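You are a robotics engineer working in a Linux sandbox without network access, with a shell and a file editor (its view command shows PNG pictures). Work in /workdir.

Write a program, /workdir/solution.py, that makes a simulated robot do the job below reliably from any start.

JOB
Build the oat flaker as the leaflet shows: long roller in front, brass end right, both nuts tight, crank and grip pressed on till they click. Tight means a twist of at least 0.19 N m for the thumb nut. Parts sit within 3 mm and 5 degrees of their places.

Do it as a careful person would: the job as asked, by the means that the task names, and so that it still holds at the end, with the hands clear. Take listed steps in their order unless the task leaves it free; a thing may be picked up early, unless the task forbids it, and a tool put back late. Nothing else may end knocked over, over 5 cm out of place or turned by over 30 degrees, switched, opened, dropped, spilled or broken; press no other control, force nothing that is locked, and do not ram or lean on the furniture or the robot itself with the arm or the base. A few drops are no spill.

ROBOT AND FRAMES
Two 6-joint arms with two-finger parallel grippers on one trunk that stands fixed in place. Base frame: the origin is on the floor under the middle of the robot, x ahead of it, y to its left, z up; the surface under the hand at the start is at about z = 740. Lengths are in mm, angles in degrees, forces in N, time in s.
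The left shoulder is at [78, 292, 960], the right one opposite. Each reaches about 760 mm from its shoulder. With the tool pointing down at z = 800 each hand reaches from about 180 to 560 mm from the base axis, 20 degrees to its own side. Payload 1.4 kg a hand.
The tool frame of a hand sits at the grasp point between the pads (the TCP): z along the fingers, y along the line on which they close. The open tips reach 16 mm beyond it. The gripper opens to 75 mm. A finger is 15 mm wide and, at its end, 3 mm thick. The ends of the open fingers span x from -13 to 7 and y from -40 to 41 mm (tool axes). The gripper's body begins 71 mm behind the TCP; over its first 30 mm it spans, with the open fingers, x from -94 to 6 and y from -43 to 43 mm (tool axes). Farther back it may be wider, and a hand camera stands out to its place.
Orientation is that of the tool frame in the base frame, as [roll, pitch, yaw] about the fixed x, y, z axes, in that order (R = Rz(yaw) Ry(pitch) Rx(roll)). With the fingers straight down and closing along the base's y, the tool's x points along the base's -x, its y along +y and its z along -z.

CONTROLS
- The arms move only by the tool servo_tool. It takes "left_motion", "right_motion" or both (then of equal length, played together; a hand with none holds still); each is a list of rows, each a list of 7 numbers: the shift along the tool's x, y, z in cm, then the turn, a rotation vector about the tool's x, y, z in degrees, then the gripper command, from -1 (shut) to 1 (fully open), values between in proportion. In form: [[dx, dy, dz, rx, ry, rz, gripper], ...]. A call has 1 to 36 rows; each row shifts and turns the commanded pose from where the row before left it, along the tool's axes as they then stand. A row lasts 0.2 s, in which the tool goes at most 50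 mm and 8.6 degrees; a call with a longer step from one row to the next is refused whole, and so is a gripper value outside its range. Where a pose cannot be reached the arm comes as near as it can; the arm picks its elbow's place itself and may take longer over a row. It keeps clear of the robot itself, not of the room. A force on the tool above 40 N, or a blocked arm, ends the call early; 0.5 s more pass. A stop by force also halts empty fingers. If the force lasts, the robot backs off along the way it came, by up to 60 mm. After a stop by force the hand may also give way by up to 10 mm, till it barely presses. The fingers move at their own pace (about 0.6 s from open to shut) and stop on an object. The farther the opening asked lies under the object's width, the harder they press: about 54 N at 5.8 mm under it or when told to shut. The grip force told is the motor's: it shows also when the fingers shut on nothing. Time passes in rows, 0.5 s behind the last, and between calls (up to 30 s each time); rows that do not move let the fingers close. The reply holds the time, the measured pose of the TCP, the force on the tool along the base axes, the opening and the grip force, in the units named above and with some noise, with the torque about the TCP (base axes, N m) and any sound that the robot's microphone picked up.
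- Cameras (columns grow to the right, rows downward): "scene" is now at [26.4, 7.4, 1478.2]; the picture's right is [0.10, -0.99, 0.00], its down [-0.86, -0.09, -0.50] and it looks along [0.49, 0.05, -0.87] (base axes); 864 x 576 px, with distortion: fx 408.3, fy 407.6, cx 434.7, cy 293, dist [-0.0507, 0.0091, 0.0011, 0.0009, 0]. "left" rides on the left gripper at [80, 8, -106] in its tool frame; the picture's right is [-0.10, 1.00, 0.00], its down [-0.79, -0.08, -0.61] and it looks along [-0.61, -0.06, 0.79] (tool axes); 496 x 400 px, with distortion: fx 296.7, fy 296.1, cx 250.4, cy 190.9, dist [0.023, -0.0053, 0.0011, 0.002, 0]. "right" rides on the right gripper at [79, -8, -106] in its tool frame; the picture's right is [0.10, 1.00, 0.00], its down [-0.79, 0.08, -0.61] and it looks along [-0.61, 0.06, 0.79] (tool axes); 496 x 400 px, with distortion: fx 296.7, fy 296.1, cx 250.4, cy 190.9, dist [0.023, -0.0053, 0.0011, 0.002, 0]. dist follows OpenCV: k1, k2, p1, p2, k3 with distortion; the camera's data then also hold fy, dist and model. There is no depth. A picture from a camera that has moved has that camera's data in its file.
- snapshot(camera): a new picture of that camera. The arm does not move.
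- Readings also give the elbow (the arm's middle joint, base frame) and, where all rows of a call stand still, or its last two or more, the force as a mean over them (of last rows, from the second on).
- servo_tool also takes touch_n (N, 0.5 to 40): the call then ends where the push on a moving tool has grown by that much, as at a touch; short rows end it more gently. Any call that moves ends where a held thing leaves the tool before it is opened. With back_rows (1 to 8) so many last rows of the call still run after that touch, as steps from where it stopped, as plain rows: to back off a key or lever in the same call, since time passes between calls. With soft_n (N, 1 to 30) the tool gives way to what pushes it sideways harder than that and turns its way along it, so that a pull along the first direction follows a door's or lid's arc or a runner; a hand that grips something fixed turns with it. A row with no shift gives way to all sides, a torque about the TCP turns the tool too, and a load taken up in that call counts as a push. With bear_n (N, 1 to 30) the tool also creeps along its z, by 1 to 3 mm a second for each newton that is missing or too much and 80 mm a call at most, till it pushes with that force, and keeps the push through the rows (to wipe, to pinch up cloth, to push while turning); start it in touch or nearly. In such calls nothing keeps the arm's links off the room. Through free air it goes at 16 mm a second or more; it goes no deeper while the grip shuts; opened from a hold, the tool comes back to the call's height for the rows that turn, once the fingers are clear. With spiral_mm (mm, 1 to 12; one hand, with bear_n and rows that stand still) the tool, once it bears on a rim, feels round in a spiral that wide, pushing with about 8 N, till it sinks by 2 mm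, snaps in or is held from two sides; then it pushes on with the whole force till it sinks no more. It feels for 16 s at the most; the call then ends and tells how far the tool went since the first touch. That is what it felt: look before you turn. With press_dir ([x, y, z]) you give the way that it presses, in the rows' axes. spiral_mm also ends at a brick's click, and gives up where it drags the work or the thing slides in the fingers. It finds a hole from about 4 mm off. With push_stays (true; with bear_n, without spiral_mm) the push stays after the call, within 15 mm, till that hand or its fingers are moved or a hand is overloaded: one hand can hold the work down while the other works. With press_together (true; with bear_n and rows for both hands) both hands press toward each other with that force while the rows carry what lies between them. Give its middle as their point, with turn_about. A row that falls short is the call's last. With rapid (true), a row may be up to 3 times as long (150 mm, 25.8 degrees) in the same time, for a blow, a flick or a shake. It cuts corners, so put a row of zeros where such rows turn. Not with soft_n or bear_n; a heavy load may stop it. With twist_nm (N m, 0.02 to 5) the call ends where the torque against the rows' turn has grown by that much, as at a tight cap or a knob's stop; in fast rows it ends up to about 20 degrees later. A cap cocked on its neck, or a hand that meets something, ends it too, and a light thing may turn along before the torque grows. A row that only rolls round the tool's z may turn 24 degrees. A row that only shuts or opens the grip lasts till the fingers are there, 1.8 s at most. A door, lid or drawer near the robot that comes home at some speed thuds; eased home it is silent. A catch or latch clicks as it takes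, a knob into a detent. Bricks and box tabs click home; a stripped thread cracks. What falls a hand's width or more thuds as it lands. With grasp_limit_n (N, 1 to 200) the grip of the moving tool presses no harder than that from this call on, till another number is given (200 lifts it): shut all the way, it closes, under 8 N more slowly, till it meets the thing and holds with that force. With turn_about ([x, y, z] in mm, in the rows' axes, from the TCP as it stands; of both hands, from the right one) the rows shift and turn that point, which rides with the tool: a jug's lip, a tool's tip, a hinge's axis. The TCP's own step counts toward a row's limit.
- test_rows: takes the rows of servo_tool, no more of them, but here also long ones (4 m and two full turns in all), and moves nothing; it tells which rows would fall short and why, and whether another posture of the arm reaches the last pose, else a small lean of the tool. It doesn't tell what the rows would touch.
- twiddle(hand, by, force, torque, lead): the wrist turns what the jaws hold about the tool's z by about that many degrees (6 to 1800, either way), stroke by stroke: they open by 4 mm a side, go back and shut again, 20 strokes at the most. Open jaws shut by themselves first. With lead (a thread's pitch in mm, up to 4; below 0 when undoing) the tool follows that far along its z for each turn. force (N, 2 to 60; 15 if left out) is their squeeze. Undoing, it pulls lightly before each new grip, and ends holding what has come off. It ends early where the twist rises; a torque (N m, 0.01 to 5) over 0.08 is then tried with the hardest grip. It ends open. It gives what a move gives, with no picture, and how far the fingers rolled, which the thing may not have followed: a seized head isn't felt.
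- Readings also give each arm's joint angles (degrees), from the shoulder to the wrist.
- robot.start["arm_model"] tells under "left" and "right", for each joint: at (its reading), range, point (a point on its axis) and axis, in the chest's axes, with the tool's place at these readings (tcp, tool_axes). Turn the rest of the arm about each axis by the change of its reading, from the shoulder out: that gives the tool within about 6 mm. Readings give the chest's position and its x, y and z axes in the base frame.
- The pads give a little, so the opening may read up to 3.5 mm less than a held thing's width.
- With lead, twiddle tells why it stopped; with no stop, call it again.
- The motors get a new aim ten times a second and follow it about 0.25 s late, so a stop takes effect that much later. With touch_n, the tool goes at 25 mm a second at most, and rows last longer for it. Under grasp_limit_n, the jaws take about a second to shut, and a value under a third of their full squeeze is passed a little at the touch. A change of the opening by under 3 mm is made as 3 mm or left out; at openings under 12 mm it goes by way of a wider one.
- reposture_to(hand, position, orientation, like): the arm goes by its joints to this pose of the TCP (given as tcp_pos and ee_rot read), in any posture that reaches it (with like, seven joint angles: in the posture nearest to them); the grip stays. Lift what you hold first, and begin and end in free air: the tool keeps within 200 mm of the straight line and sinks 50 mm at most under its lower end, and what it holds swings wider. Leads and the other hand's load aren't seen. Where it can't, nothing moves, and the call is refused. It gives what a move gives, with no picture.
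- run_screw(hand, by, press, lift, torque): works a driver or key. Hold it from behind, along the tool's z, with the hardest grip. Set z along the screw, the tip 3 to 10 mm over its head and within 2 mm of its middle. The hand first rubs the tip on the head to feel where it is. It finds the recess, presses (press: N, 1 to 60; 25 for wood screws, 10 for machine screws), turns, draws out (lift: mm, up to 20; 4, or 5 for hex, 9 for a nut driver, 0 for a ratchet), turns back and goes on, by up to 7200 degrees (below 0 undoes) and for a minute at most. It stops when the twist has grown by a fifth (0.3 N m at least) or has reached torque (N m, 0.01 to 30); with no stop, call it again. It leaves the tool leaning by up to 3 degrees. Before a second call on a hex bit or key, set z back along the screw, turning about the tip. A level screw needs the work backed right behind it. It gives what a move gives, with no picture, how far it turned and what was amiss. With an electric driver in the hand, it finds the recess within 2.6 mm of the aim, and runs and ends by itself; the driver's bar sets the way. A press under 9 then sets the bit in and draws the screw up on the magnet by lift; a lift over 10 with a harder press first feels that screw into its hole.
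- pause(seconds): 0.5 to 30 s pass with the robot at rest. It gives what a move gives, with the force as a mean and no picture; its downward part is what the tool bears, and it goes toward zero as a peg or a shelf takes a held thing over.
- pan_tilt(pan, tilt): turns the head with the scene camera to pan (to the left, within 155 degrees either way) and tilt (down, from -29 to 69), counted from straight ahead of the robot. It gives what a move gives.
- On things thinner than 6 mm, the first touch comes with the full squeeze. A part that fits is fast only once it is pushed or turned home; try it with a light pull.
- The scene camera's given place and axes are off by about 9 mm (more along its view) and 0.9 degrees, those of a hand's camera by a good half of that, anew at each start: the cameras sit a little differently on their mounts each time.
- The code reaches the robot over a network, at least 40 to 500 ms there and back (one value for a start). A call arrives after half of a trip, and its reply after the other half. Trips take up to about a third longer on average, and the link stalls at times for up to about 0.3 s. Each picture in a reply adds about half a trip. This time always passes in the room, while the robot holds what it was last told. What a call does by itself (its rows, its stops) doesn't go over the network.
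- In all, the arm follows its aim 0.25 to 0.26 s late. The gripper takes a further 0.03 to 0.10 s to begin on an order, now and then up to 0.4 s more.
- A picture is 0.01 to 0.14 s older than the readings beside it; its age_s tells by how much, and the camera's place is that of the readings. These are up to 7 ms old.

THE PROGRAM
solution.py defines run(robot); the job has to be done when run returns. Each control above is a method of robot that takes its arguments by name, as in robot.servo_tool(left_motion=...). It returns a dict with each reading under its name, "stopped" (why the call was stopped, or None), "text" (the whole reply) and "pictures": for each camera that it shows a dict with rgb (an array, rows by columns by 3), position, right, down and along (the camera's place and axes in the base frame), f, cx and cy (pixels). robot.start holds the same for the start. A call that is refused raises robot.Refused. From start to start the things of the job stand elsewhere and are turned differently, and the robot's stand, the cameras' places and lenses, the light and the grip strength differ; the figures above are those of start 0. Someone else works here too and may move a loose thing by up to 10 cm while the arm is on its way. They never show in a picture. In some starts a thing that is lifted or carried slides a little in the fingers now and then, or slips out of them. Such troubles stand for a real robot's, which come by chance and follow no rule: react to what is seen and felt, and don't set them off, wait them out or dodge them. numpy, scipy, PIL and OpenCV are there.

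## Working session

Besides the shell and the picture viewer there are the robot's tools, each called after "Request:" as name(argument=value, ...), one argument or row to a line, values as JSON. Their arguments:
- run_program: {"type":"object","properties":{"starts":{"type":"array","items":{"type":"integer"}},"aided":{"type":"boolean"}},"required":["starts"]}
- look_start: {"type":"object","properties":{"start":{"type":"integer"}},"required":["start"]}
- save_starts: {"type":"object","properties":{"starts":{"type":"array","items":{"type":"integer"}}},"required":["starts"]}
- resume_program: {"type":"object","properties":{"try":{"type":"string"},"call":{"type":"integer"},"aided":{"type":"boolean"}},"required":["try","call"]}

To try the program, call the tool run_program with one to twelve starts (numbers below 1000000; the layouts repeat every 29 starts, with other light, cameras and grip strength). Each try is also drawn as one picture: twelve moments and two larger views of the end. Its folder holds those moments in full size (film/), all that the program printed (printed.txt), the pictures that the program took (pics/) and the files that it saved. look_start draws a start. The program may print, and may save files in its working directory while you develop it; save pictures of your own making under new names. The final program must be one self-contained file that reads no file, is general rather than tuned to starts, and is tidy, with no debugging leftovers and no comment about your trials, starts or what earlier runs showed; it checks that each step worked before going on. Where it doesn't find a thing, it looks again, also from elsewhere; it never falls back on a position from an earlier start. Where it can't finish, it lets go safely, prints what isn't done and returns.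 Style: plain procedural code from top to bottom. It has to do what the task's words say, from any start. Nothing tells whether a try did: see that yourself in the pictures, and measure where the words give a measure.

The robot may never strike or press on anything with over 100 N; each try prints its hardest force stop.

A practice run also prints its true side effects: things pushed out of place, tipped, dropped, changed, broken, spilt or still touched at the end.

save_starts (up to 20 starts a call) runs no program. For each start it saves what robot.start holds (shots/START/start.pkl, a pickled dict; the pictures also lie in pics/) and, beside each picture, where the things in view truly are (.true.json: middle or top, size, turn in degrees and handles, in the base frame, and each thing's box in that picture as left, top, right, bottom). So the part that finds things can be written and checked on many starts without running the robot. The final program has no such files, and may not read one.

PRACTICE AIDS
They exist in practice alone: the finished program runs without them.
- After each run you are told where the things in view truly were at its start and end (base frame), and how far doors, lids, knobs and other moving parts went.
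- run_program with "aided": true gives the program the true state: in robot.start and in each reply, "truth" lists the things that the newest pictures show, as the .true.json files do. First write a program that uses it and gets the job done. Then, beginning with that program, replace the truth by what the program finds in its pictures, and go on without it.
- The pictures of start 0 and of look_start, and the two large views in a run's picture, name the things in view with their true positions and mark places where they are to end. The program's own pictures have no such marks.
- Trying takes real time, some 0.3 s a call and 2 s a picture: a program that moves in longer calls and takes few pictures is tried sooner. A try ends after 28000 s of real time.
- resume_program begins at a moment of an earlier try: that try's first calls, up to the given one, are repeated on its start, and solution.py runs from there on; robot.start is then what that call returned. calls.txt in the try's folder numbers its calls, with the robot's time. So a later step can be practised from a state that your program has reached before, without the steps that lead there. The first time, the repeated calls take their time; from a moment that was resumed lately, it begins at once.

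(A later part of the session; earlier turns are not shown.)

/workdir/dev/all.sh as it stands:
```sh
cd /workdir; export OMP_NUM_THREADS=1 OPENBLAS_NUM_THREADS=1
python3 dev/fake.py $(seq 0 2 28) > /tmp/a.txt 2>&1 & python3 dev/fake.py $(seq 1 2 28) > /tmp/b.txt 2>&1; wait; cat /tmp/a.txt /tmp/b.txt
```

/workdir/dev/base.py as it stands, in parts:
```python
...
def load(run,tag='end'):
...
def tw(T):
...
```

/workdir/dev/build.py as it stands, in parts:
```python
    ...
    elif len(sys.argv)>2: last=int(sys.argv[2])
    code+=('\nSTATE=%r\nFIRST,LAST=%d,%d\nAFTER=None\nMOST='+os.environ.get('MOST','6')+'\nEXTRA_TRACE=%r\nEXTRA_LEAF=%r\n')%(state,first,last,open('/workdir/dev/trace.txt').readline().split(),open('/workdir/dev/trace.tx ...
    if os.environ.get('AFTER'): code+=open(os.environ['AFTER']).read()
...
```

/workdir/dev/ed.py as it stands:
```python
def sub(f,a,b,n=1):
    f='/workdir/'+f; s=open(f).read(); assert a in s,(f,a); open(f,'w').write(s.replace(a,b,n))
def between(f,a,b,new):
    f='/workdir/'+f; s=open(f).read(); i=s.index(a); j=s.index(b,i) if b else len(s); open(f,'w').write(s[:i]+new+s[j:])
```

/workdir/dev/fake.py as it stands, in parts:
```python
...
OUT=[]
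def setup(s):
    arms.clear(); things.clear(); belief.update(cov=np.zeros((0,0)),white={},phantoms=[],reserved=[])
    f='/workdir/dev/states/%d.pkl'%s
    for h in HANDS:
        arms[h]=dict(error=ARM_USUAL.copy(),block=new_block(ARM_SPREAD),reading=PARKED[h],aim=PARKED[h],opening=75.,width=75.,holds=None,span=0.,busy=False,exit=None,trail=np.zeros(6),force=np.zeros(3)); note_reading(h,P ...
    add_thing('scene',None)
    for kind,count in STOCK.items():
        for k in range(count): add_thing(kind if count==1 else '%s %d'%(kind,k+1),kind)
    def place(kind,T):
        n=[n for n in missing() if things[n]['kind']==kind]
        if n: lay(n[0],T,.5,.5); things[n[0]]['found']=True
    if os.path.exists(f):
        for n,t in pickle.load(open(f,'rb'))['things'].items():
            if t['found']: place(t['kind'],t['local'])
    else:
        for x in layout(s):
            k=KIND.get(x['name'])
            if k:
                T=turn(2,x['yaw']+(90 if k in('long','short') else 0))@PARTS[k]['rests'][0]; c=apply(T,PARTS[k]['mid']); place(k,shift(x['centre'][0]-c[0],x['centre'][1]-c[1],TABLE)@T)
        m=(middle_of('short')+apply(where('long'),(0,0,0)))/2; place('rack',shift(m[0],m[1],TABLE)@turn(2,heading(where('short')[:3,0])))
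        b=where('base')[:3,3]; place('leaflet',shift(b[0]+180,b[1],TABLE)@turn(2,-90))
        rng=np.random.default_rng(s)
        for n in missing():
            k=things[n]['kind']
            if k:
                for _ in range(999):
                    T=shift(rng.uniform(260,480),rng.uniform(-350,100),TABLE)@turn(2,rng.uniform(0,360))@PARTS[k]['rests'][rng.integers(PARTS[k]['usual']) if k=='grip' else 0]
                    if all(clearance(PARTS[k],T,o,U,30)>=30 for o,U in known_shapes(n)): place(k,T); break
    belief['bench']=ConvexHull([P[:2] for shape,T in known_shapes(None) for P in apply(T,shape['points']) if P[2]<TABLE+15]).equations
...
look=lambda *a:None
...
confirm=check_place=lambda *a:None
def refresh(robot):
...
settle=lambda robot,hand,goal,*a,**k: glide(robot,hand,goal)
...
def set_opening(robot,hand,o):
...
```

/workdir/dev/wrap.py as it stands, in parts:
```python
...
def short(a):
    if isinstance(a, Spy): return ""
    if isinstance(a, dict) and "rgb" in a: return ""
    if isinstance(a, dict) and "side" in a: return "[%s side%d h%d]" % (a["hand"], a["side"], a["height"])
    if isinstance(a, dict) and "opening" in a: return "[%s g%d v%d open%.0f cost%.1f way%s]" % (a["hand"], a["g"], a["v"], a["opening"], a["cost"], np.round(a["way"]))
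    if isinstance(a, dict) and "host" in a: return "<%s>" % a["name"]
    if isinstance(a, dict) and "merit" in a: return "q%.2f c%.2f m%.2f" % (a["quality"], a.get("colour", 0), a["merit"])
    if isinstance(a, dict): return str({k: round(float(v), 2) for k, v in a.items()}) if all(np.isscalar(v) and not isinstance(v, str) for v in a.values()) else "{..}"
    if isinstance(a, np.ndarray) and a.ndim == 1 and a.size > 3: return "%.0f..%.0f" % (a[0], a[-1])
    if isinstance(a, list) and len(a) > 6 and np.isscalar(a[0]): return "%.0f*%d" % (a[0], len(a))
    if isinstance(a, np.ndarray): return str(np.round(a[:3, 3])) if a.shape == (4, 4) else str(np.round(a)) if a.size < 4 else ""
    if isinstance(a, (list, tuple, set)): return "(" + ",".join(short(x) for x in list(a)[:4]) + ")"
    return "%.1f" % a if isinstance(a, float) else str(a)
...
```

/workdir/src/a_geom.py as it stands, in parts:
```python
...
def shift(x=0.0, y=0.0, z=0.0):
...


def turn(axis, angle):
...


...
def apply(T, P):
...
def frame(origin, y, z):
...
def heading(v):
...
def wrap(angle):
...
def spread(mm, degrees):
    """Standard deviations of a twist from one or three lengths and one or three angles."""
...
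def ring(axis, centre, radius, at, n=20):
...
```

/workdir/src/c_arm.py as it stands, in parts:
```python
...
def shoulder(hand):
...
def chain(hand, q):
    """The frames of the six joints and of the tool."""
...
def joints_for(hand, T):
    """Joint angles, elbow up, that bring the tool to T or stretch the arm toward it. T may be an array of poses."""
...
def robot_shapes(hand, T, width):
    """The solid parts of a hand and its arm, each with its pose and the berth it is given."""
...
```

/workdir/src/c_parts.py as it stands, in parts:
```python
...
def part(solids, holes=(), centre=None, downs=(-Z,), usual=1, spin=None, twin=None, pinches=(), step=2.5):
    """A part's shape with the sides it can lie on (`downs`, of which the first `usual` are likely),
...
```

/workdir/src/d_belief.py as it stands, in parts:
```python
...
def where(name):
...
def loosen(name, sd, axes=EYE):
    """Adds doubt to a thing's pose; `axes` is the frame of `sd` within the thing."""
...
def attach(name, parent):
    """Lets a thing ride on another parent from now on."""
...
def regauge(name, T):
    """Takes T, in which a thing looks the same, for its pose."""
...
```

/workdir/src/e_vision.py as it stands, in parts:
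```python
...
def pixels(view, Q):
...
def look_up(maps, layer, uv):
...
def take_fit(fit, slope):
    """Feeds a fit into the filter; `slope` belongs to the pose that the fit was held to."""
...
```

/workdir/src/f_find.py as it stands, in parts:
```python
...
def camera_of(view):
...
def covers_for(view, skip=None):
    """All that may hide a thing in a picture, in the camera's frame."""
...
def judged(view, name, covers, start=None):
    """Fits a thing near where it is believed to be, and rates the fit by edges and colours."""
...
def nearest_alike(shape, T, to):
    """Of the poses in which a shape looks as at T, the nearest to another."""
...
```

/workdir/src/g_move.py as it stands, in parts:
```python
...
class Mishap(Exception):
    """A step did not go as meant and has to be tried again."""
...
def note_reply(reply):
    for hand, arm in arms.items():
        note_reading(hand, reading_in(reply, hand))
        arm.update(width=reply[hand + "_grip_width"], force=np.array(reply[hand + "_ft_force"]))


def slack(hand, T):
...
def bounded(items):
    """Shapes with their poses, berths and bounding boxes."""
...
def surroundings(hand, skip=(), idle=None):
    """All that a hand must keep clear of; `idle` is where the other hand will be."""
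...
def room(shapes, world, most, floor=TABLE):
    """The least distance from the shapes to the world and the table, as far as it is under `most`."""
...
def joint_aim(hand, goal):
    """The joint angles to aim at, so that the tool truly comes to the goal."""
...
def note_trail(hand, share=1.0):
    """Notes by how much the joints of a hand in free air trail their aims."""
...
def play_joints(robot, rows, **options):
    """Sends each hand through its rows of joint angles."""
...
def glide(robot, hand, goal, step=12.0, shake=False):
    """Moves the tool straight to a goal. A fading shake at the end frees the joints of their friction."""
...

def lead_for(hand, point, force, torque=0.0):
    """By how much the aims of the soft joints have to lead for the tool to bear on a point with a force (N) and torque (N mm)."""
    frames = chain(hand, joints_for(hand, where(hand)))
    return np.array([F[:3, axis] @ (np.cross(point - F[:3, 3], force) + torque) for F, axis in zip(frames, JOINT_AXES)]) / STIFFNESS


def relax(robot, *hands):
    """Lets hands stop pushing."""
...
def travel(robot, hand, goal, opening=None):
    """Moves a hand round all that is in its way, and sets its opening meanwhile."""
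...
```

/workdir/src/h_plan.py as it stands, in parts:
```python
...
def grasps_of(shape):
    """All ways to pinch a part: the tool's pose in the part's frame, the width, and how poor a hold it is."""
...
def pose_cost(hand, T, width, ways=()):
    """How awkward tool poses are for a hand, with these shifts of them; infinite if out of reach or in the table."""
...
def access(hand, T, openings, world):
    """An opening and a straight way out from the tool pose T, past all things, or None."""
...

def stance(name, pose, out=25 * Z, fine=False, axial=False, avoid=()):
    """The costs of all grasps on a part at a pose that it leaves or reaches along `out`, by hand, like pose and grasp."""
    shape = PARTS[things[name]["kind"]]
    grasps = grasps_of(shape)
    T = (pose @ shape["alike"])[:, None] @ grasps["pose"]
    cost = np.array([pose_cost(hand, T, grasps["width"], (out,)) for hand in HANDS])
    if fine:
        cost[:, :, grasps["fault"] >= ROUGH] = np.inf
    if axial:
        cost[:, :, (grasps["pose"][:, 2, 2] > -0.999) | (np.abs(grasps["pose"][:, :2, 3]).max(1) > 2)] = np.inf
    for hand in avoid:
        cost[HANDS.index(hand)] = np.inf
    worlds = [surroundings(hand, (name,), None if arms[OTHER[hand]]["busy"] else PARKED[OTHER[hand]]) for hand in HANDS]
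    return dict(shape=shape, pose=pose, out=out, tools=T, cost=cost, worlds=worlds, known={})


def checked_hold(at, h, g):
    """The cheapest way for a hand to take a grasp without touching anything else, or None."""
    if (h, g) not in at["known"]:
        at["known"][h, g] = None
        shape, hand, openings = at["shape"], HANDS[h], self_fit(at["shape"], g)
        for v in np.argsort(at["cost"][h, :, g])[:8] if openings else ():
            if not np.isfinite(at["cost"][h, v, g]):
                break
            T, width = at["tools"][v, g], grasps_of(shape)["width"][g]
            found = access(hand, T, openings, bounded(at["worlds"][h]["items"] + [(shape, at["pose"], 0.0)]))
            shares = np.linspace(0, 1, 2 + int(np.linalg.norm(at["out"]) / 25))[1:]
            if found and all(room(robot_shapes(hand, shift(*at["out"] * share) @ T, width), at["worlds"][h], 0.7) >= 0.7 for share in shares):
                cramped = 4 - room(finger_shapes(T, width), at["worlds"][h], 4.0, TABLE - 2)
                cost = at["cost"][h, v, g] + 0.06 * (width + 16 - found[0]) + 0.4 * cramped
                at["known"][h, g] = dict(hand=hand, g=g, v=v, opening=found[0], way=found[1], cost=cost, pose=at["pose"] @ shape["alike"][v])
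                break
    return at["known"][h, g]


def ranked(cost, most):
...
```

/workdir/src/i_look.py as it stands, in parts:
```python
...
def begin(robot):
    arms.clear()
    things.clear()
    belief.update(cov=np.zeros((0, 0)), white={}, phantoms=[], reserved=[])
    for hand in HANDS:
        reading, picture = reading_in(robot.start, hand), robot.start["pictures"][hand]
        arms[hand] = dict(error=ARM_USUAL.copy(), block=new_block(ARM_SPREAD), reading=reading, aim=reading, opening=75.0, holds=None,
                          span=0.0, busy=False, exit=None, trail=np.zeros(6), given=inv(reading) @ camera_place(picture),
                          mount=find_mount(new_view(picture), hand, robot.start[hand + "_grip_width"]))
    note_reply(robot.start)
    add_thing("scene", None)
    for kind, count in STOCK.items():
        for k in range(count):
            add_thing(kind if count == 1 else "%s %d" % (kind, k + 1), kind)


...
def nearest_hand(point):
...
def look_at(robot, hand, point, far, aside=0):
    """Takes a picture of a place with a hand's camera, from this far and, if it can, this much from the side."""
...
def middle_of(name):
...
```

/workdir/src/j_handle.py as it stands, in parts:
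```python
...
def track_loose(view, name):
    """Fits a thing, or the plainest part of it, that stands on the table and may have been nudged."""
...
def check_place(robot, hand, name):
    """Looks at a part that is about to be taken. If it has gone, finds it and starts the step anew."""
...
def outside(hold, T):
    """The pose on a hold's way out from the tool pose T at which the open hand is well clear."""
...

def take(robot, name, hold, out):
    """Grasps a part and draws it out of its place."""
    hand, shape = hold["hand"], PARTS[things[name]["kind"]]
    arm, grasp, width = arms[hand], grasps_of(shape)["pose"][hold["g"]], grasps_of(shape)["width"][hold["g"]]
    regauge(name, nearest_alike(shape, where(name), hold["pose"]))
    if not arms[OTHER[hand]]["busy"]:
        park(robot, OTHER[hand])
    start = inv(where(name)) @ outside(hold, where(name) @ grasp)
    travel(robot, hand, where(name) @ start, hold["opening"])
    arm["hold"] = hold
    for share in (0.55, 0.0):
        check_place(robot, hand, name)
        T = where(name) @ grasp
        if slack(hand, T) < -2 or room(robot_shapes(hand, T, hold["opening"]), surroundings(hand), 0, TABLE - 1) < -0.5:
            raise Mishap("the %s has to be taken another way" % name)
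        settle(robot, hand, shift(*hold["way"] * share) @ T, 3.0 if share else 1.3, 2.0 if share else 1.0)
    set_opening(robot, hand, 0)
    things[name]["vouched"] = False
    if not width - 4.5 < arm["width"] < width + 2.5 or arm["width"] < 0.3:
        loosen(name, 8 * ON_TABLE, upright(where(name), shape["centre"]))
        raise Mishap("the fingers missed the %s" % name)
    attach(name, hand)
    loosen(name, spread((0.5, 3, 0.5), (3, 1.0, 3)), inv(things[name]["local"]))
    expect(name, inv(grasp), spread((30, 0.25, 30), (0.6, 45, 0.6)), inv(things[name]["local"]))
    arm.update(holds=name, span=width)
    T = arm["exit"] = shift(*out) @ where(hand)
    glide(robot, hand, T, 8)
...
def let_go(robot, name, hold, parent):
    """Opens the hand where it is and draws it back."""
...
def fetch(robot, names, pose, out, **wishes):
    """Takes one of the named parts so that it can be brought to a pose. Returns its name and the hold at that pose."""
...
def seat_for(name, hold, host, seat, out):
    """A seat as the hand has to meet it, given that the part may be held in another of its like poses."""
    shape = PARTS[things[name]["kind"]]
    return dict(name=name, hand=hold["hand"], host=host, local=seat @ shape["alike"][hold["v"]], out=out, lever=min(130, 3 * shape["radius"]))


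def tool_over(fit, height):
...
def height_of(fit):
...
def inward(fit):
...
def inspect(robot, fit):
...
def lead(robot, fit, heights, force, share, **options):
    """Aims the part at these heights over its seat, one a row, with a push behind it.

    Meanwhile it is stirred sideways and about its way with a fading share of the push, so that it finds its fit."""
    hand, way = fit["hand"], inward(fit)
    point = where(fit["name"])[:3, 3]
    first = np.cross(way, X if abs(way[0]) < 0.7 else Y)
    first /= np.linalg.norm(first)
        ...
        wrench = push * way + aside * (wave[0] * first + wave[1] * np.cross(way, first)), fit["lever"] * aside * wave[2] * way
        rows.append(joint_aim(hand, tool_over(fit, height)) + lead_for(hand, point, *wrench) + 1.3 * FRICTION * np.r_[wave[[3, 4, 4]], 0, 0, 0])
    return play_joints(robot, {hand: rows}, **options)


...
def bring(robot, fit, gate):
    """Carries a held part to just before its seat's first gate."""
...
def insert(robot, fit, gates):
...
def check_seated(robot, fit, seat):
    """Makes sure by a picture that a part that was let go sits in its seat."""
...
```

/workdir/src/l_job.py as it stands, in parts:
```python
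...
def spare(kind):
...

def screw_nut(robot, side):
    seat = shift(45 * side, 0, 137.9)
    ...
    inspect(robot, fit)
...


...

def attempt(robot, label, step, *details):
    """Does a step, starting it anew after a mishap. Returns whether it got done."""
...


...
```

View /tmp/m1.png

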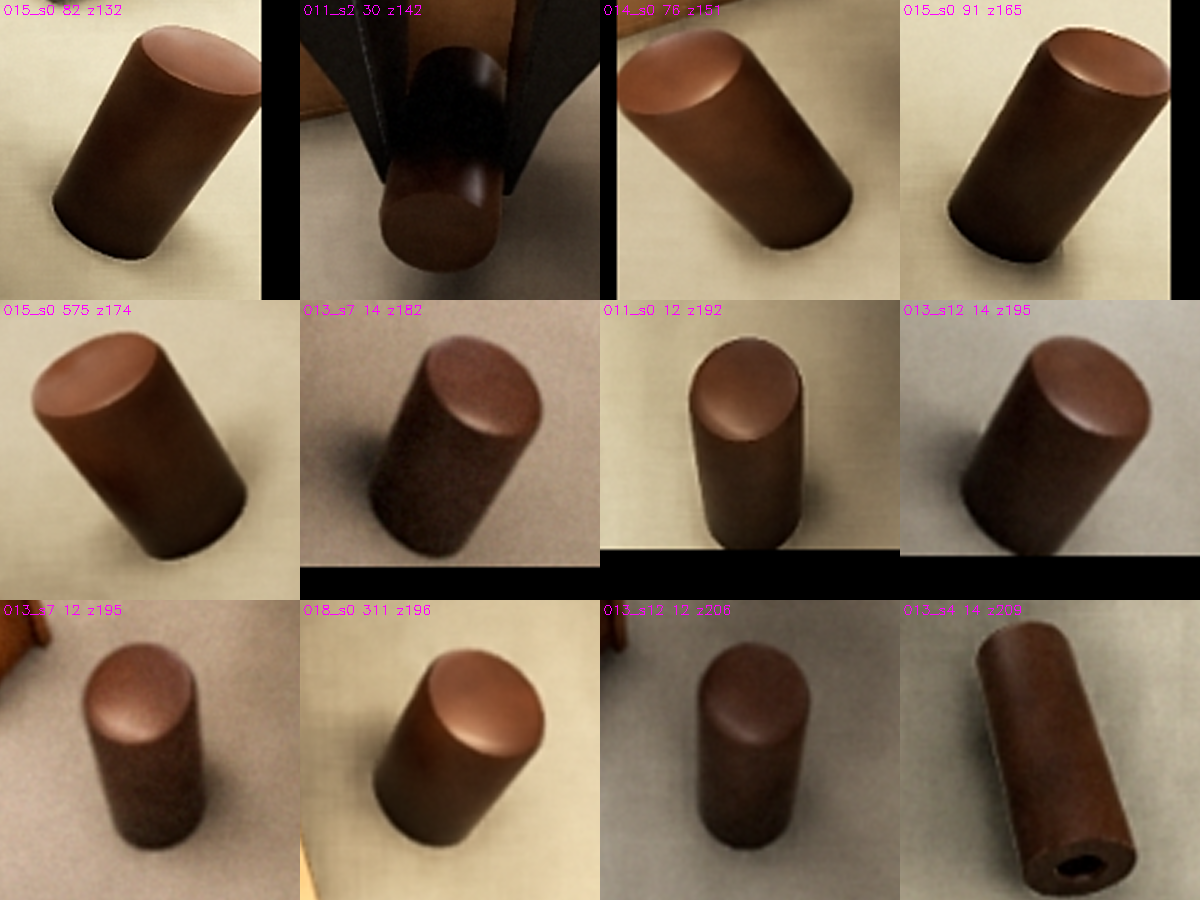

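View /tmp/m2.png

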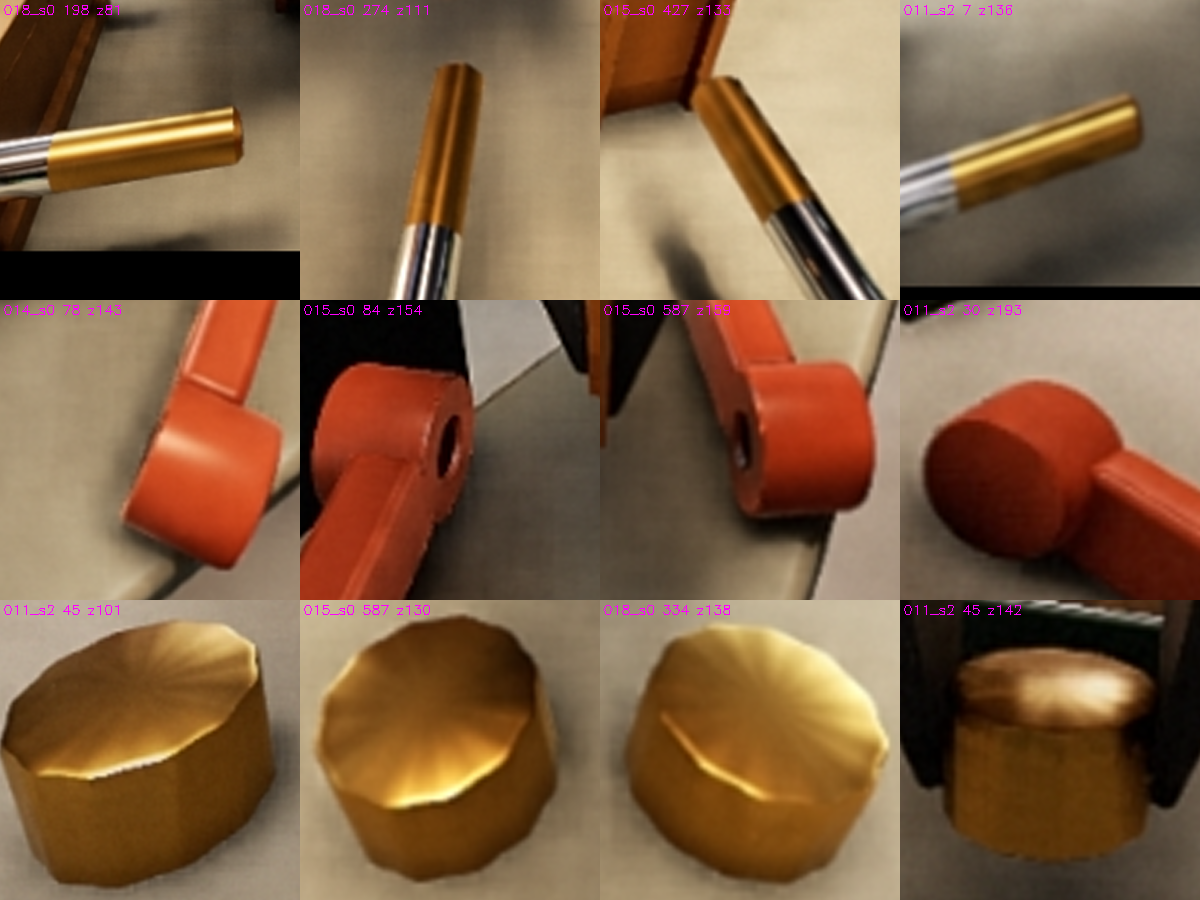

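```bash
cd /workdir; export OMP_NUM_THREADS=1; cat > /tmp/e.py <<'E'
exec(open('/workdir/dev/ed.py').read())
# like poses may be given
sub('src/h_plan.py','''def stance(name, pose, out=25 * Z, fine=False, axial=False, avoid=()):
    """The costs of all grasps on a part at a pose that it leaves or reaches along `out`, by hand, like pose and grasp."""
    shape = PARTS[things[name]["kind"]]
    grasps = grasps_of(shape)
    T = (pose @ shape["alike"])[:, None] @ grasps["pose"]''','''def stance(name, pose, out=25 * Z, fine=False, axial=False, likes=None):
    """The costs of all grasps on a part at a pose that it leaves or reaches along `out`, by hand, like pose and grasp."""
    shape = PARTS[things[name]["kind"]]
    grasps, likes = grasps_of(shape), shape["alike"] if likes is None else likes
    T = (pose @ likes)[:, None] @ grasps["pose"]''')
sub('src/h_plan.py','''    for hand in avoid:
        cost[HANDS.index(hand)] = np.inf
''','')
sub('src/h_plan.py','return dict(shape=shape, pose=pose, out=out,','return dict(shape=shape, pose=pose, likes=likes, out=out,')
sub('src/h_plan.py','''            T, width = at["tools"][v, g], grasps_of(shape)["width"][g]
            found = access(hand, T, openings, bounded(at["worlds"][h]["items"] + [(shape, at["pose"], 0.0)]))''','''            T, width, pose = at["tools"][v, g], grasps_of(shape)["width"][g], at["pose"] @ at["likes"][v]
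            found = access(hand, T, openings, bounded(at["worlds"][h]["items"] + [(shape, pose, 0.0)]))''')
sub('src/h_plan.py','dict(hand=hand, g=g, v=v, opening=found[0], way=found[1], cost=cost, pose=at["pose"] @ shape["alike"][v])','dict(hand=hand, g=g, like=at["likes"][v], opening=found[0], way=found[1], cost=cost, pose=pose)')
sub('src/j_handle.py','''    return dict(name=name, hand=hold["hand"], host=host, local=seat @ shape["alike"][hold["v"]], out=out, lever=min(130, 3 * shape["radius"]))''',
'''    lever = min(130, 3 * shape["radius"]) if shape["spin"] is None and out[2] else 0
    return dict(name=name, hand=hold["hand"], host=host, local=seat @ hold["like"], out=out, lever=lever)''')
sub('dev/wrap.py','"[%s g%d v%d open%.0f cost%.1f way%s]" % (a["hand"], a["g"], a["v"], a["opening"]','"[%s g%d open%.0f cost%.1f way%s]" % (a["hand"], a["g"], a["opening"]')
sub('src/g_move.py','''def lead_for(hand, point, force, torque=0.0):
    """By how much the aims of the soft joints have to lead for the tool to bear on a point with a force (N) and torque (N mm)."""
    frames = chain(hand, joints_for(hand, where(hand)))''','''def lead_for(hand, T, point, force, torque=0.0):
    """By how much the aims of the soft joints have to lead for the tool at T to bear on a point with a force (N) and torque (N mm)."""
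    frames = chain(hand, joints_for(hand, T))''')
sub('src/j_handle.py','lead_for(hand, point, *wrench)','lead_for(hand, where(hand), point, *wrench)')
sub('src/g_move.py','''        arm.update(width=reply[hand + "_grip_width"], force=np.array(reply[hand + "_ft_force"]))
''','''        arm.update(width=reply[hand + "_grip_width"], force=np.array(reply[hand + "_ft_force"]))
    belief["clicks"] += "click" in reply["text"]
''')
sub('src/i_look.py','phantoms=[], reserved=[])','phantoms=[], reserved=[], clicks=0)')
sub('dev/fake.py','phantoms=[],reserved=[])','phantoms=[],reserved=[],clicks=0)')
E
python3 /tmp/e.py; grep -n "ft_force\|sound\|microphone" -m3 -r runs/018_start0/log.txt | head; python3 - <<'E'
import pickle
f=open('/workdir/runs/018_start0/calls.pkl','rb'); seen=set()
while True:
    try: c=pickle.load(f)
    except Exception: break
    t=tuple(l for l in c[3]['text'].split('\n') if not l.startswith(('left_','right_','chest','head','time_s')))
    if t not in seen: seen.add(t); print(c[0],t,list(c[3].keys())[-6:] if len(seen)==1 else '')
E
python3 - <<'E'
exec(open('/workdir/dev/base.py').read())
for s in range(14):
    t=pickle.load(open('/workdir/dev/states/%d.pkl'%s,'rb'))['things']
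    print(s,' '.join('%s(%.0f,%.0f,%s)'%(n[:5],*t[n]['local'][:2,3],'up' if n=='grip' and t[n]['local'][2,0]>.9 else '%.0f'%heading(t[n]['local'][:3,0])) for n in ('base','grip','crank','rack','leaflet','hopper','box','lid','deck')))
E
```

```text
118 ("left joints allow a turn about the tool's z of: [140.0, -100.0]",) ['right_joint angles', 'right_elbow', "left joints allow a turn about the tool's z of", 'chest position', 'chest axes', 'head pan, tilt']
132 ("left joints allow a turn about the tool's z of: [150.0, -90.0]",) 
149 ("left joints allow a turn about the tool's z of: [110.0, -140.0]",) 
151 ("left joints allow a turn about the tool's z of: [60.0, -170.0]",) 
154 ("left joints allow a turn about the tool's z of: [70.0, -170.0]",) 
165 ("left joints allow a turn about the tool's z of: [160.0, -80.0]",) 
194 ("left joints allow a turn about the tool's z of: [120.0, -120.0]",) 
225 ("left joints allow a turn about the tool's z of: [60.0, -190.0]",) 
227 ("left joints allow a turn about the tool's z of: [50.0, -190.0]",) 
238 ("left joints allow a turn about the tool's z of: [150.0, -80.0]",) 
262 ("left joints allow a turn about the tool's z of: [40.0, -200.0]",) 
330 ("left joints allow a turn about the tool's z of: [210.0, -30.0]",) 
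333 ("left joints allow a turn about the tool's z of: [200.0, -40.0]",) 
344 ("left joints allow a turn about the tool's z of: [50.0, -180.0]",) 
361 ("left joints allow a turn about the tool's z of: [20.0, -220.0]",) 
371 ("left joints allow a turn about the tool's z of: [60.0, -180.0]",) 
388 ("left joints allow a turn about the tool's z of: [110.0, -130.0]",) 
390 ("left joints allow a turn about the tool's z of: [20.0, -40.0]",) 
393 ("left joints allow a turn about the tool's z of: [20.0, -50.0]",) 
395 ("left joints allow a turn about the tool's z of: [20.0, -60.0]",) 
433 ("left joints allow a turn about the tool's z of: [120.0, -110.0]",) 
0 base(512,122,-94) grip(370,-24,up) crank(247,-108,-153) rack(388,365,88) leafl(655,125,-90) hoppe(540,-249,31) box(373,-142,80) lid(382,-277,113) deck(538,-79,90)
1 base(536,91,-92) grip(418,8,up) crank(540,-367,-88) rack(394,350,95) leafl(726,-14,-97) hoppe(568,-268,79) box(443,-152,-93) lid(432,-284,155) deck(593,-125,98)
2 base(540,40,-99) grip(362,-49,-125) crank(507,-281,-168) rack(388,291,86) leafl(714,-60,-68) hoppe(736,-341,95) box(416,-179,87) lid(452,-463,99) deck(569,-166,99)
3 base(575,7,0) grip(340,-46,up) crank(363,-185,16) rack(448,255,77) leafl(730,-181,-90) hoppe(638,-368,50) box(384,-268,-4) lid(444,-421,28) deck(561,-202,67)
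4 base(536,14,-89) grip(427,-49,-166) crank(344,-322,-5) rack(435,318,92) leafl(736,4,-89) hoppe(655,-402,76) box(436,-159,84) lid(463,-366,104) deck(614,-209,84)
5 base(459,97,102) grip(393,-41,179) crank(307,-298,35) rack(373,351,98) leafl(689,185,-89) hoppe(584,-336,49) box(406,-156,-105) lid(420,-364,71) deck(579,-95,82)
6 base(524,140,-89) grip(431,3,up) crank(391,-275,32) rack(432,345,91) leafl(751,215,-86) hoppe(699,-200,131) box(462,-127,-94) lid(498,-245,101) deck(628,-42,88)
7 base(555,62,119) grip(405,-47,up) crank(348,-275,-81) rack(382,350,95) leafl(748,73,-102) hoppe(802,-288,43) box(407,-191,-176) lid(504,-337,4) deck(606,-143,103)
8 base(540,82,93) grip(352,27,167) crank(286,-120,-4) rack(382,354,99) leafl(678,15,-76) hoppe(599,-302,164) box(287,-230,175) lid(439,-270,26) deck(552,-109,98)
9 base(523,50,-90) grip(337,-21,up) crank(385,-289,-162) rack(412,321,90) leafl(716,19,-92) hoppe(679,-316,159) box(426,-194,105) lid(509,-339,102) deck(592,-122,85)
10 base(537,210,-90) grip(411,169,103) crank(598,-99,-120) rack(461,539,84) leafl(716,179,-91) hoppe(640,-233,178) box(425,-9,-81) lid(436,-120,90) deck(606,-2,90)
11 base(459,84,-101) grip(312,-2,159) crank(285,-368,32) rack(325,345,99) leafl(618,35,-91) hoppe(613,-265,91) box(317,-206,96) lid(382,-343,90) deck(506,-112,116)
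12 base(532,139,-85) grip(414,-15,up) crank(391,-299,136) rack(407,376,90) leafl(726,188,-96) hoppe(777,-182,151) box(432,-119,-86) lid(500,-304,71) deck(563,-70,93)
13 base(567,-3,99) grip(416,-177,88) crank(405,-386,-175) rack(454,287,85) leafl(768,30,-86) hoppe(686,-413,27) box(491,-233,-93) lid(514,-356,138) deck(640,-209,12)
```

```bash
cd /workdir; export OMP_NUM_THREADS=1; cat > /tmp/e.py <<'E'
exec(open('/workdir/dev/ed.py').read())
sub('src/j_handle.py','''def take(robot, name, hold, out):
    """Grasps a part and draws it out of its place."""
    hand, shape = hold["hand"], PARTS[things[name]["kind"]]
    arm, grasp, width = arms[hand], grasps_of(shape)["pose"][hold["g"]], grasps_of(shape)["width"][hold["g"]]
    regauge(''','''def reach_for(robot, name, hold):
    """Brings the open fingers round a part."""
    hand, shape = hold["hand"], PARTS[things[name]["kind"]]
    grasp = grasps_of(shape)["pose"][hold["g"]]
    regauge(''')
sub('src/j_handle.py','''    arm["hold"] = hold
    for share''','''    arms[hand]["hold"] = hold
    for share''')
sub('src/j_handle.py','''    set_opening(robot, hand, 0)
    things[name]["vouched"] = False
''','''

def take(robot, name, hold, out):
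    """Grasps a part and draws it out of its place."""
    hand, shape = hold["hand"], PARTS[things[name]["kind"]]
    arm, grasp, width = arms[hand], grasps_of(shape)["pose"][hold["g"]], grasps_of(shape)["width"][hold["g"]]
    reach_for(robot, name, hold)
    set_opening(robot, hand, 0)
    things[name]["vouched"] = False
''')
between('src/l_job.py','def screw_nut','def attempt','''def twiddle(robot, hand, **options):
    reply = robot.twiddle(hand=hand, **options)
    note_reply(reply)
    arm = arms[hand]
    arm.update(aim=chain(hand, joints_for(hand, arm["reading"]) + arm["trail"])[-1], opening=arm["width"])
    return reply


def screw_nut(robot, side):
    """Sets a nut on its rod and turns it down till it is tight."""
    seat = shift(45 * side, 0, 137.9)
    name, hold = fetch(robot, spare("nut"), where("base") @ seat, 35 * Z, fine=True, axial=True)
    fit, hand = seat_for(name, hold, "base", seat, Z), hold["hand"]
    bring(robot, fit, 10)
    line_up(robot, fit, 14)
    lead(robot, fit, np.array([13, 12, 11, 10, 9, 8, 7, 7]), 0, 0)
    lead(robot, fit, [7] * 16, 3, 0.4)
    lead(robot, fit, [height_of(fit)] * 4, 2, 0)
    grasp = inv(things[name]["local"])
    attach(name, "base")
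    arms[hand].update(holds=None, span=0.0, exit=outside(hold, where(hand)))
    for k in range(7):
        reply = twiddle(robot, hand, by=360, force=15, torque=0.3, lead=1.5)
        view = look(robot, hand)
        track(view, name, name, spread((0.3, 0.3, 1.5), (0.5, 0.5, 0.1)), EYE)
        confirm(view, ["deck"])
        log("NUT", tw(inv(seat) @ things[name]["local"]), "tool", tw(inv(where(name) @ grasp) @ where(hand)), arms[hand]["width"])
        if "no stop" not in reply["text"] and ("twist" in reply["text"] or "tight" in reply["text"]) and height_of(fit) < 2.5:
            break
        T = shift(*apply(where(name), grasp[:3, 3]) - where(hand)[:3, 3]) @ where(hand)
        settle(robot, hand, T)
    set_opening(robot, hand, hold["opening"])
    glide(robot, hand, shift(z=45) @ where(hand), 10)
    arms[hand]["exit"] = None
    note_trail(hand)
    log("TRAIL", arms[hand]["trail"] * 10)
    check_seated(robot, fit, seat)


def press_pose(hand, name, point, way, stroke):
    """The pose in which shut fingertips lie on a point of a part, to push it along a way with the least strain on the wrist."""
    poses = np.array([frame(point, np.cross(Z, way), way) @ turn(1, dip) @ turn(0, swing) @ turn(2, roll) @ shift(-0.6, 0, -16)
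                      for dip in range(0, 50, 10) for swing in range(-30, 31, 15) for roll in range(0, 360, 30)])
    strain = [np.linalg.norm(lead_for(hand, T, point, way)[3:]) for T in poses]
    cost = pose_cost(hand, poses, 0, (-30 * way, stroke * way)) + 4 * np.array(strain) + 4 * (1 - poses[:, :3, 2] @ way)
    worlds = surroundings(hand, (), PARKED[OTHER[hand]]), surroundings(hand, (name,), PARKED[OTHER[hand]])
    for k, in ranked(cost, 200):
        if all(room(robot_shapes(hand, shift(*way * ahead) @ poses[k], 0), worlds[int(ahead > 0)], 6) >= 6 for ahead in (-30, -12, stroke + 3)):
            return poses[k]
    return None


def find_swing(robot):
    """Looks how far the crank has swung about its shaft."""
    view = look_at(robot, "right", apply(where("base"), (105, -5, 75)), 240, 35)
    track_loose(view, "base")
    hub, fits, cov = shift(*things["crank"]["local"][:3, 3]), [], belief["cov"]
    for angle in range(-30, 106, 15):
        belief["cov"] = cov.copy()
        put("crank", "long", hub @ turn(0, angle), spread((2, 0.4, 0.4), (6, 1.5, 1.5)))
        fits.append((judged(view, "crank", covers_for(view, "crank")), things["crank"]["local"], belief["cov"]))
    fit, things["crank"]["local"], belief["cov"] = max(fits, key=lambda found: found[0]["merit"])
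    if fit["merit"] < 0.42:
        raise Mishap("the crank is not on its shaft")
    take_fit(fit, fit["slope"])
    log("SWING", fit["merit"], tw(inv(where("base")) @ where("crank")))


def press_home(robot, fit, face):
    """Presses on the outer face of a part with shut fingertips, ever harder, till it clicks."""
    hand, name, way = "right", fit["name"], inward(fit)
    T = press_pose(hand, name, apply(where(name), face), way, max(height_of(fit), 0))
    if T is None:
        raise Mishap("there is no room to press the %s on" % name)
    log("PRESS POSE", inv(where("base"))[:3, :3] @ T[:3, 2] * 10, joints_for(hand, T), lead_for(hand, T, apply(where(name), face), 25 * way))
    T[:3, 3] -= apply(where(name), face)
    travel(robot, hand, shift(*apply(where(name), face) - 30 * way) @ T, 0)
    arms[hand].update(hold=dict(opening=0), exit=where(hand))
    for before in (14, 7):
        view = look(robot, hand)
        track_loose(view, "base")
        track(view, name, name, spread((1, 0.3, 0.3), 0.5), EYE)
        settle(robot, hand, shift(*apply(where(name), face) - before * way) @ T)
    point, clicks = apply(where(name), face), belief["clicks"]
    log("HEIGHT", height_of(fit), "F0", arms[hand]["force"])
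    T = shift(*point) @ T
    glide(robot, hand, shift(*way) @ T, 3)
    ahead = 0
    for force in range(3, 31, 3):
        ahead = max(ahead, (where(hand) - T)[:3, 3] @ way)
        there = shift(*way * ahead) @ T
        play_joints(robot, {hand: [joint_aim(hand, there) + lead_for(hand, there, point + way * ahead, (force - less) * way) for less in (2, 1, 0, 0)]})
        log("PRESS", force, inv(where("base"))[:3, :3] @ (where(hand) - T)[:3, 3], tw(inv(T) @ where(hand))[3:], inv(where("base"))[:3, :3] @ arms[hand]["force"], belief["clicks"] - clicks)
        if belief["clicks"] > clicks or ahead > height_of(fit) + 10:
            break
    relax(robot, hand)
    log("RELAXED", inv(where("base"))[:3, :3] @ (where(hand) - T)[:3, 3])
    glide(robot, hand, arms[hand]["exit"], 6)
    view = look(robot, hand)
    loosen("long", spread((1, 0.1, 0.1), 0.1))
    track_loose(view, "base")
    track(view, name, name, spread((4, 0.3, 0.3), (3, 1, 1)), EYE)
    log("AFTER", tw(inv(where("base")) @ where(name)), "long", tw(inv(where("base")) @ where("long")))


def slip_on(robot, name, host, seat, gate, likes=None):
    """Fetches a part and slips it onto its pin as far as it goes lightly."""
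    name, hold = fetch(robot, [name], where(host) @ seat, where(host)[:3, 0] * (gate + 22), fine=True, likes=likes)
    fit = seat_for(name, hold, host, seat, X)
    log("LIKE", tw(hold["like"]), "tool", inv(where("base"))[:3, :3] @ (hold["pose"] @ inv(things[name]["local"]))[:3, 2] * 10)
    bring(robot, fit, gate)
    enter(robot, fit, gate)
    for force in (2, 4, 6):
        lead(robot, fit, np.linspace(height_of(fit), max(0, height_of(fit) - 5), 14), force, 0.5)
    relax(robot, fit["hand"])
    inspect(robot, fit)
    let_go(robot, name, hold, host)
    return fit


def mount_crank(robot):
    regauge("long", nearest_alike(PARTS["long"], where("long"), where("base")))
    loosen("long", spread((1.2, 0.1, 0.1), 0.1))
    fit = slip_on(robot, "crank", "long", shift(86), 12, np.array([turn(0, angle) for angle in range(0, 91, 15)]))
    find_swing(robot)
    press_home(robot, fit, (15.4, 0, 0))
    find_swing(robot)
    things["crank"]["placed"] = True


def find_bore(robot):
    """Looks at one end of the grip to tell which end has the bore."""
    point = middle_of("grip")
    hand = nearest_hand(point)
    aside = (heading(where("grip")[:3, 0]) - heading(point - shoulder(hand)[:3, 3]) + 90) % 180 - 90
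    view = look_at(robot, hand, point, 190, np.clip(aside, -60, 60) * (abs(where("grip")[2, 0]) < 0.5))
    check_place(robot, hand, "grip")
    T = inv(camera_of(view)) @ where("grip")
    end = 47 * (inv(T)[0, 3] > 23)
    middle, rim = (np.median(look_up(view["tone"][None], 0, pixels(view, apply(T, ring(0, (0, 0), radius, end))))[:, 0]) for radius in (2, 7.5))
    log("BORE end", end, "contrast", rim - middle, "eye", inv(T)[:3, 3])
    if (rim - middle > 0.2) == (end > 0):
        regauge("grip", where("grip") @ shift(47) @ turn(2, 180))


def mount_grip(robot):
    find_bore(robot)
    fit = slip_on(robot, "grip", "crank", shift(10.2, 0, -62.7), 17.6)
    press_home(robot, fit, (47, 0, 0))
    things["grip"]["placed"] = True
    find_swing(robot)


def slide_box(robot):
    """Slides the box in from the front, a little above its floor, and sets it down at the stop bar."""
    seat = shift(0, 0.9, 18.7)
    name, hold = fetch(robot, ["box"], where("base") @ shift(z=2.5) @ seat, -135 * where("base")[:3, 1], fine=True)
    fit = seat_for(name, hold, "base", shift(z=2.5) @ seat, -Y)
    insert(robot, fit, [106])
    fit["local"] = seat
    lead(robot, fit, [0] * 4, 1, 0)
    let_go(robot, name, hold, "base")
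    check_seated(robot, fit, seat)


STEPS = ([("base", place_base)]
         + [("cheek", mount, "cheek", "base", shift(45 * side, 0, 13.2), [136, 5.5]) for side in BOTH]
         + [("bearing", mount_bearing, side, back) for back in (1, -1) for side in BOTH]
         + [("short roller", mount, "short", "base", shift(0, 18.6, 100.2), [36, 22]),
            ("long roller", mount, "long", "base", shift(0, -18.6, 100.2), [36, 22])]
         + [("keeper", mount, "keeper", "base", shift(45 * side, 0, 105.2), [32, 13.3]) for side in BOTH]
         + [("deck", mount, "deck", "base", shift(0, 0, 130.2), [20.6])]
         + [("nut", screw_nut, side) for side in BOTH]
         + [("crank", mount_crank), ("grip", mount_grip),
            ("hopper", mount, "hopper", "deck", shift(z=1.2), [6.5]),
            ("lid", mount, "lid", "hopper", shift(z=80.5), [7.5]), ("box", slide_box)])


''')
E
python3 /tmp/e.py; cat > dev/fake2.py <<'E'
log=lambda *a:None
track=lambda *a:True
find_bore=lambda robot:None
def find_swing(robot):
    look_at(robot, "right", apply(where("base"), (105, -5, 75)), 240, 35); put('crank','long',shift(86),spread(.3,.3))
def _note(fit): T=where(fit['hand']); OUT.append('%s%d'%(fit['hand'][0],np.degrees(np.arccos(min(1,-T[2,2])))))
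def enter(robot,fit,gate): glide(robot,fit['hand'],tool_over(fit,gate-3)); _note(fit)
line_up=lambda robot,fit,h: _note(fit)
def lead(robot,fit,heights,*a): glide(robot,fit['hand'],tool_over(fit,heights[-1]))
def twiddle(robot,hand,**k):
    n=[n for n,t in things.items() if t['kind']=='nut' and t['parent']=='base' and not t['placed']][0]; things[n]['local'][2,3]=137.9; arms[hand]['opening']=32; return dict(text='twist')
E
time python3 dev/fake.py 0
```

```text
0 17s/5 ~nut  ~bear ~bear slide6/6(65,105) l29 l29 l14 l15 l15 l14 l21 l60 l15 *keep l30 r29 l0 l0 l15 
   FAIL crank: there is no room to press the crank on
real	0m18.999s
user	0m18.251s
sys	0m0.429s
```

```bash
cd /workdir; export OMP_NUM_THREADS=1; cat > /tmp/t.py <<'E'
__name__='x'; exec(open('/workdir/dev/fake.py').read())
setup(0)
for label,step,*d in STEPS:
    try: refresh(None); step(None,*d)
    except Mishap as e: print(e); break
name='crank'; hand='right'; way=-where('base')[:3,0]; point=apply(where(name),(15.4,0,0)); print(point,way)
opts=[(dip,swing,roll) for dip in range(0, 50, 10) for swing in range(-30, 31, 15) for roll in range(0, 360, 30)]
poses = np.array([frame(point, np.cross(Z, way), way) @ turn(1, dip) @ turn(0, swing) @ turn(2, roll) @ shift(-0.6, 0, -16) for dip,swing,roll in opts])
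strain = [np.linalg.norm(lead_for(hand, T, point, way)[3:]) for T in poses]
cost = pose_cost(hand, poses, 0, (-30 * way, 0 * way)) + 4 * np.array(strain) + 4 * (1 - poses[:, :3, 2] @ way)
worlds = surroundings(hand, (), PARKED[OTHER[hand]]), surroundings(hand, (name,), PARKED[OTHER[hand]])
for k, in ranked(cost,14): print(opts[k],'%.2f %.2f'%(cost[k],strain[k]),joints_for(hand,poses[k]).round(),[round(room(robot_shapes(hand, shift(*way * ahead) @ poses[k], 0), worlds[int(ahead > 0)], 20),1) for ahead in (-30,-12,3)])
E
python3 /tmp/t.py
```

```text
there is no room to press the crank on
[386.4  -1.4 840.2] [ 0.  1. -0.]
(20, 0, 120) 1.88 0.19 [ 18.  44. 104.  -8. -63.  74.] [np.float64(5.6), np.float64(4.4), np.float64(-0.5)]
(10, 0, 60) 1.96 0.18 [ 19.  43. 108. -33. -69.  33.] [np.float64(-1.5), np.float64(1.0), np.float64(-0.0)]
(10, 0, 90) 2.04 0.19 [ 18.  48. 106. -34. -70.  62.] [np.float64(6.2), np.float64(10.1), np.float64(-0.1)]
(10, 0, 120) 2.06 0.19 [ 18.  52. 107. -39. -70.  91.] [np.float64(-4.1), np.float64(-8.3), np.float64(-6.0)]
(20, 15, 120) 2.10 0.23 [ 20.  41. 120. -41. -50.  90.] [np.float64(0.8), np.float64(0.3), np.float64(-0.7)]
(20, 0, 90) 2.10 0.25 [ 19.  41. 103.  -5. -63.  45.] [20, np.float64(9.1), np.float64(-0.6)]
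(10, 15, 90) 2.11 0.13 [ 19.  47. 120. -60. -54.  74.] [np.float64(16.4), np.float64(8.0), np.float64(-0.3)]
(20, 0, 150) 2.14 0.16 [ 18.  45. 109. -14. -63. 104.] [np.float64(-1.9), np.float64(-3.4), np.float64(-5.8)]
(20, -15, 180) 2.20 0.19 [ 18.  51.  89.  35. -71. 100.] [np.float64(-1.7), np.float64(-1.8), np.float64(-1.5)]
(20, 15, 90) 2.24 0.30 [ 21.  37. 119. -35. -49.  61.] [20, np.float64(6.8), np.float64(-0.6)]
(10, 15, 60) 2.26 0.22 [ 21.  42. 122. -57. -53.  44.] [np.float64(12.0), np.float64(8.4), np.float64(-0.4)]
(20, -15, 150) 2.29 0.21 [ 18.  54.  82.  39. -71.  70.] [np.float64(-1.7), np.float64(-5.8), np.float64(-5.7)]
(20, 0, 60) 2.41 0.33 [ 20.  37. 104.  -4. -62.  17.] [20, np.float64(8.3), np.float64(-0.5)]
(20, -15, 120) 2.50 0.26 [ 18.  54.  77.  43. -71.  42.] [np.float64(-2.9), np.float64(7.4), np.float64(-0.9)]
```

```bash
cd /workdir; export OMP_NUM_THREADS=1; cat > /tmp/e.py <<'E'
exec(open('/workdir/dev/ed.py').read())
sub('src/l_job.py','surroundings(hand, (name,), PARKED[OTHER[hand]])\n    for k','surroundings(hand, (name, things[name]["parent"]), PARKED[OTHER[hand]])\n    for k')
E
python3 /tmp/e.py; time bash dev/all.sh
```

```text
0 32s/4 ~nut  ~bear ~bear slide6/6(65,105) l29 l29 l14 l15 l15 l14 l21 l60 l15 *keep l30 r29 l0 l0 l15 *grip 
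   FAIL grip: the grip cannot be reached
2 5s/0 ~grip ~nut  ~nut  
   FAIL base: the rods of the base cannot be reached
4 8s/5 ~grip ~nut  ~nut  slide7/7(65,65) l29 l44 l29 l29 l29 *bear 
   FAIL bearing: the bearing 4 cannot be reached
6 28s/7 ~grip ~nut  ~bear ~bear slide7/7(65,65) l29 l44 l15 r15 l44 l30 l21 l60 l15 l15 r30 l0 *nut  *nut  l0 r0 r45 r60 r45 
   FAIL box: the place of the box cannot be reached
8 18s/0 ~grip ~nut  ~nut  ~bear slide12/21(65,105) slide3/11(105,65) slide2/10(105,65) slide2/10(105,65) slide2/10(105,65) slide2/10(105,65) slide2/10(105,65) slide2/10(105,65) slide2/10(105,65) slide2/10(105,65) slide2/10(105,65) slide2/10(105,65) 
   FAIL base: the base did not get to its place
10 1s/0 ~deck 
   FAIL base: the deck cannot be reached
12 26s/7 ~grip ~nut  ~nut  ~bear ~bear ~bear slide7/7(65,65) l29 l29 l15 l0 l14 r29 l21 l60 l30 *keep l30 r29 l0 *nut  l0 *cran r15 r52 
   FAIL grip: there is no room to press the grip on
14 15s/3 ~cran ~bear ~bear slide6/6(65,105) l29 l29 l15 l29 l0 l29 l21 l60 l15 l45 r30 l0 *nut  
   FAIL nut: the nut 1 cannot be reached
16 20s/4 ~hopp ~bear ~bear ~bear slide8/8(65,105) l29 l44 l0 l15 l15 l0 l21 l59 l15 *keep l45 r29 l0 r0 *cran l30 
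   FAIL crank: no free way for the right hand
18 16s/6 ~nut  ~nut  ~bear ~bear ~bear slide8/8(65,65) l29 l44 l15 l30 l15 r30 l21 l60 l15 *keep l30 *deck 
   FAIL deck: the deck cannot be reached
20 23s/6 ~box ~cran ~nut  ~bear slide6/6(65,105) l29 l29 l0 r29 l29 l29 l21 l60 l45 *keep l45 r30 l0 r0 *cran l30 r44 r59 r44 
   FAIL box: the place of the box cannot be reached
22 44s/3 ~nut  ~bear slide8/8(65,65) l29 l29 l15 r29 l15 l15 l21 l60 l30 l45 r29 l0 *nut  l0 r15 *grip *grip *grip *grip 
   FAIL grip: the grip cannot be held as needed
24 24s/7 ~nut  ~bear slide5/5(65,105) l29 l29 l15 l29 l15 *bear r0 l21 l60 l15 l44 r29 l0 r0 r0 
   FAIL grip: the place of the grip cannot be reached
26 2s/0 ~cran 
   FAIL base: the crank cannot be reached
28 18s/3 ~nut  ~nut  slide7/7(65,65) l29 l44 l15 l44 l15 l30 l21 l60 r44 *keep 
   FAIL keeper: the keeper 1 cannot be reached
1 25s/5 ~grip ~nut  ~bear ~bear slide7/7(105,65) l29 l44 l15 l29 l15 l15 l21 l59 l45 l45 r29 l0 *nut  l0 r29 *grip r60 
   FAIL grip: there is no room to press the grip on
3 7s/0 ~grip ~nut  ~nut  ~bear ~bear ~bear 
   FAIL base: the rods of the base cannot be reached
5 21s/0 ~grip ~nut  ~nut  ~bear ~bear slide10/19(65,105) slide2/11(105,65) slide2/11(105,65) slide2/11(105,65) slide2/11(105,65) slide2/11(105,65) slide2/11(105,65) slide2/11(105,65) slide2/11(105,65) slide2/11(105,65) slide2/11(105,65) 
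   FAIL base: the base did not get to its place
7 21s/0 ~grip ~nut  ~bear ~bear slide11/20(65,105) slide3/11(105,65) slide2/10(105,65) slide2/10(105,65) slide2/10(105,65) slide2/10(105,65) slide2/10(105,65) slide2/10(105,65) slide2/10(105,65) slide2/10(105,65) slide2/10(105,65) slide2/10(105,65) 
   FAIL base: the base did not get to its place
9 45s/8 ~deck ~grip ~nut  ~nut  ~bear slide6/6(105,65) l29 l44 l15 l15 l44 r14 l21 l59 l45 *keep l30 r30 l0 *nut  *nut  r0 r15 *grip *grip r46 
   FAIL grip: there is no room to press the grip on
11 8s/2 slide4/4(65,65) l29 l44 l14 l14 l14 *bear 
   FAIL bearing: the bearing 2 cannot be reached
13 18s/0 ~nut  ~bear ~bear slide13/22(65,105) slide3/11(105,65) slide2/10(105,65) slide2/10(105,65) slide2/10(105,65) slide2/10(105,65) slide2/10(105,65) slide2/10(105,65) slide2/10(105,65) slide2/10(105,65) slide2/10(105,65) slide2/10(105,65) slide2/10(105,65) 
   FAIL base: the base did not get to its place
15 1s/0 ~deck 
   FAIL base: the deck cannot be reached
17 4s/0 ~cran ~nut  ~nut  ~bear 
   FAIL base: the rods of the base cannot be reached
19 14s/0 ~deck ~nut  ~nut  ~bear 
   FAIL base: the bearing 4 cannot be reached
21 12s/3 ~cran ~bear slide7/7(65,105) l29 l44 l14 r15 l30 l0 l21 l60 l30 l30 r30 *nut  l0 r0 l15 r46 
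   FAIL grip: there is no room to press the grip on
23 67s/4 ~cran ~nut  ~bear ~bear slide8/8(65,105) l29 l29 l30 l30 l15 r15 l21 l60 l15 l45 r30 l0 *nut  r0 r15 *grip *grip *grip *grip 
   FAIL grip: the grip cannot be held as needed
25 20s/3 ~nut  ~bear slide8/8(65,65) l29 l29 l0 r44 l15 l30 l21 l60 l15 l45 r30 *nut  l0 *nut  l0 *cran r15 l44 
   FAIL grip: no place to look from
27 10s/4 ~deck ~grip ~bear slide6/6(65,65) l29 l29 l15 l14 l15 *bear 
   FAIL bearing: the bearing 1 cannot be reached
real	4m42.609s
user	9m7.984s
sys	0m1.009s
```

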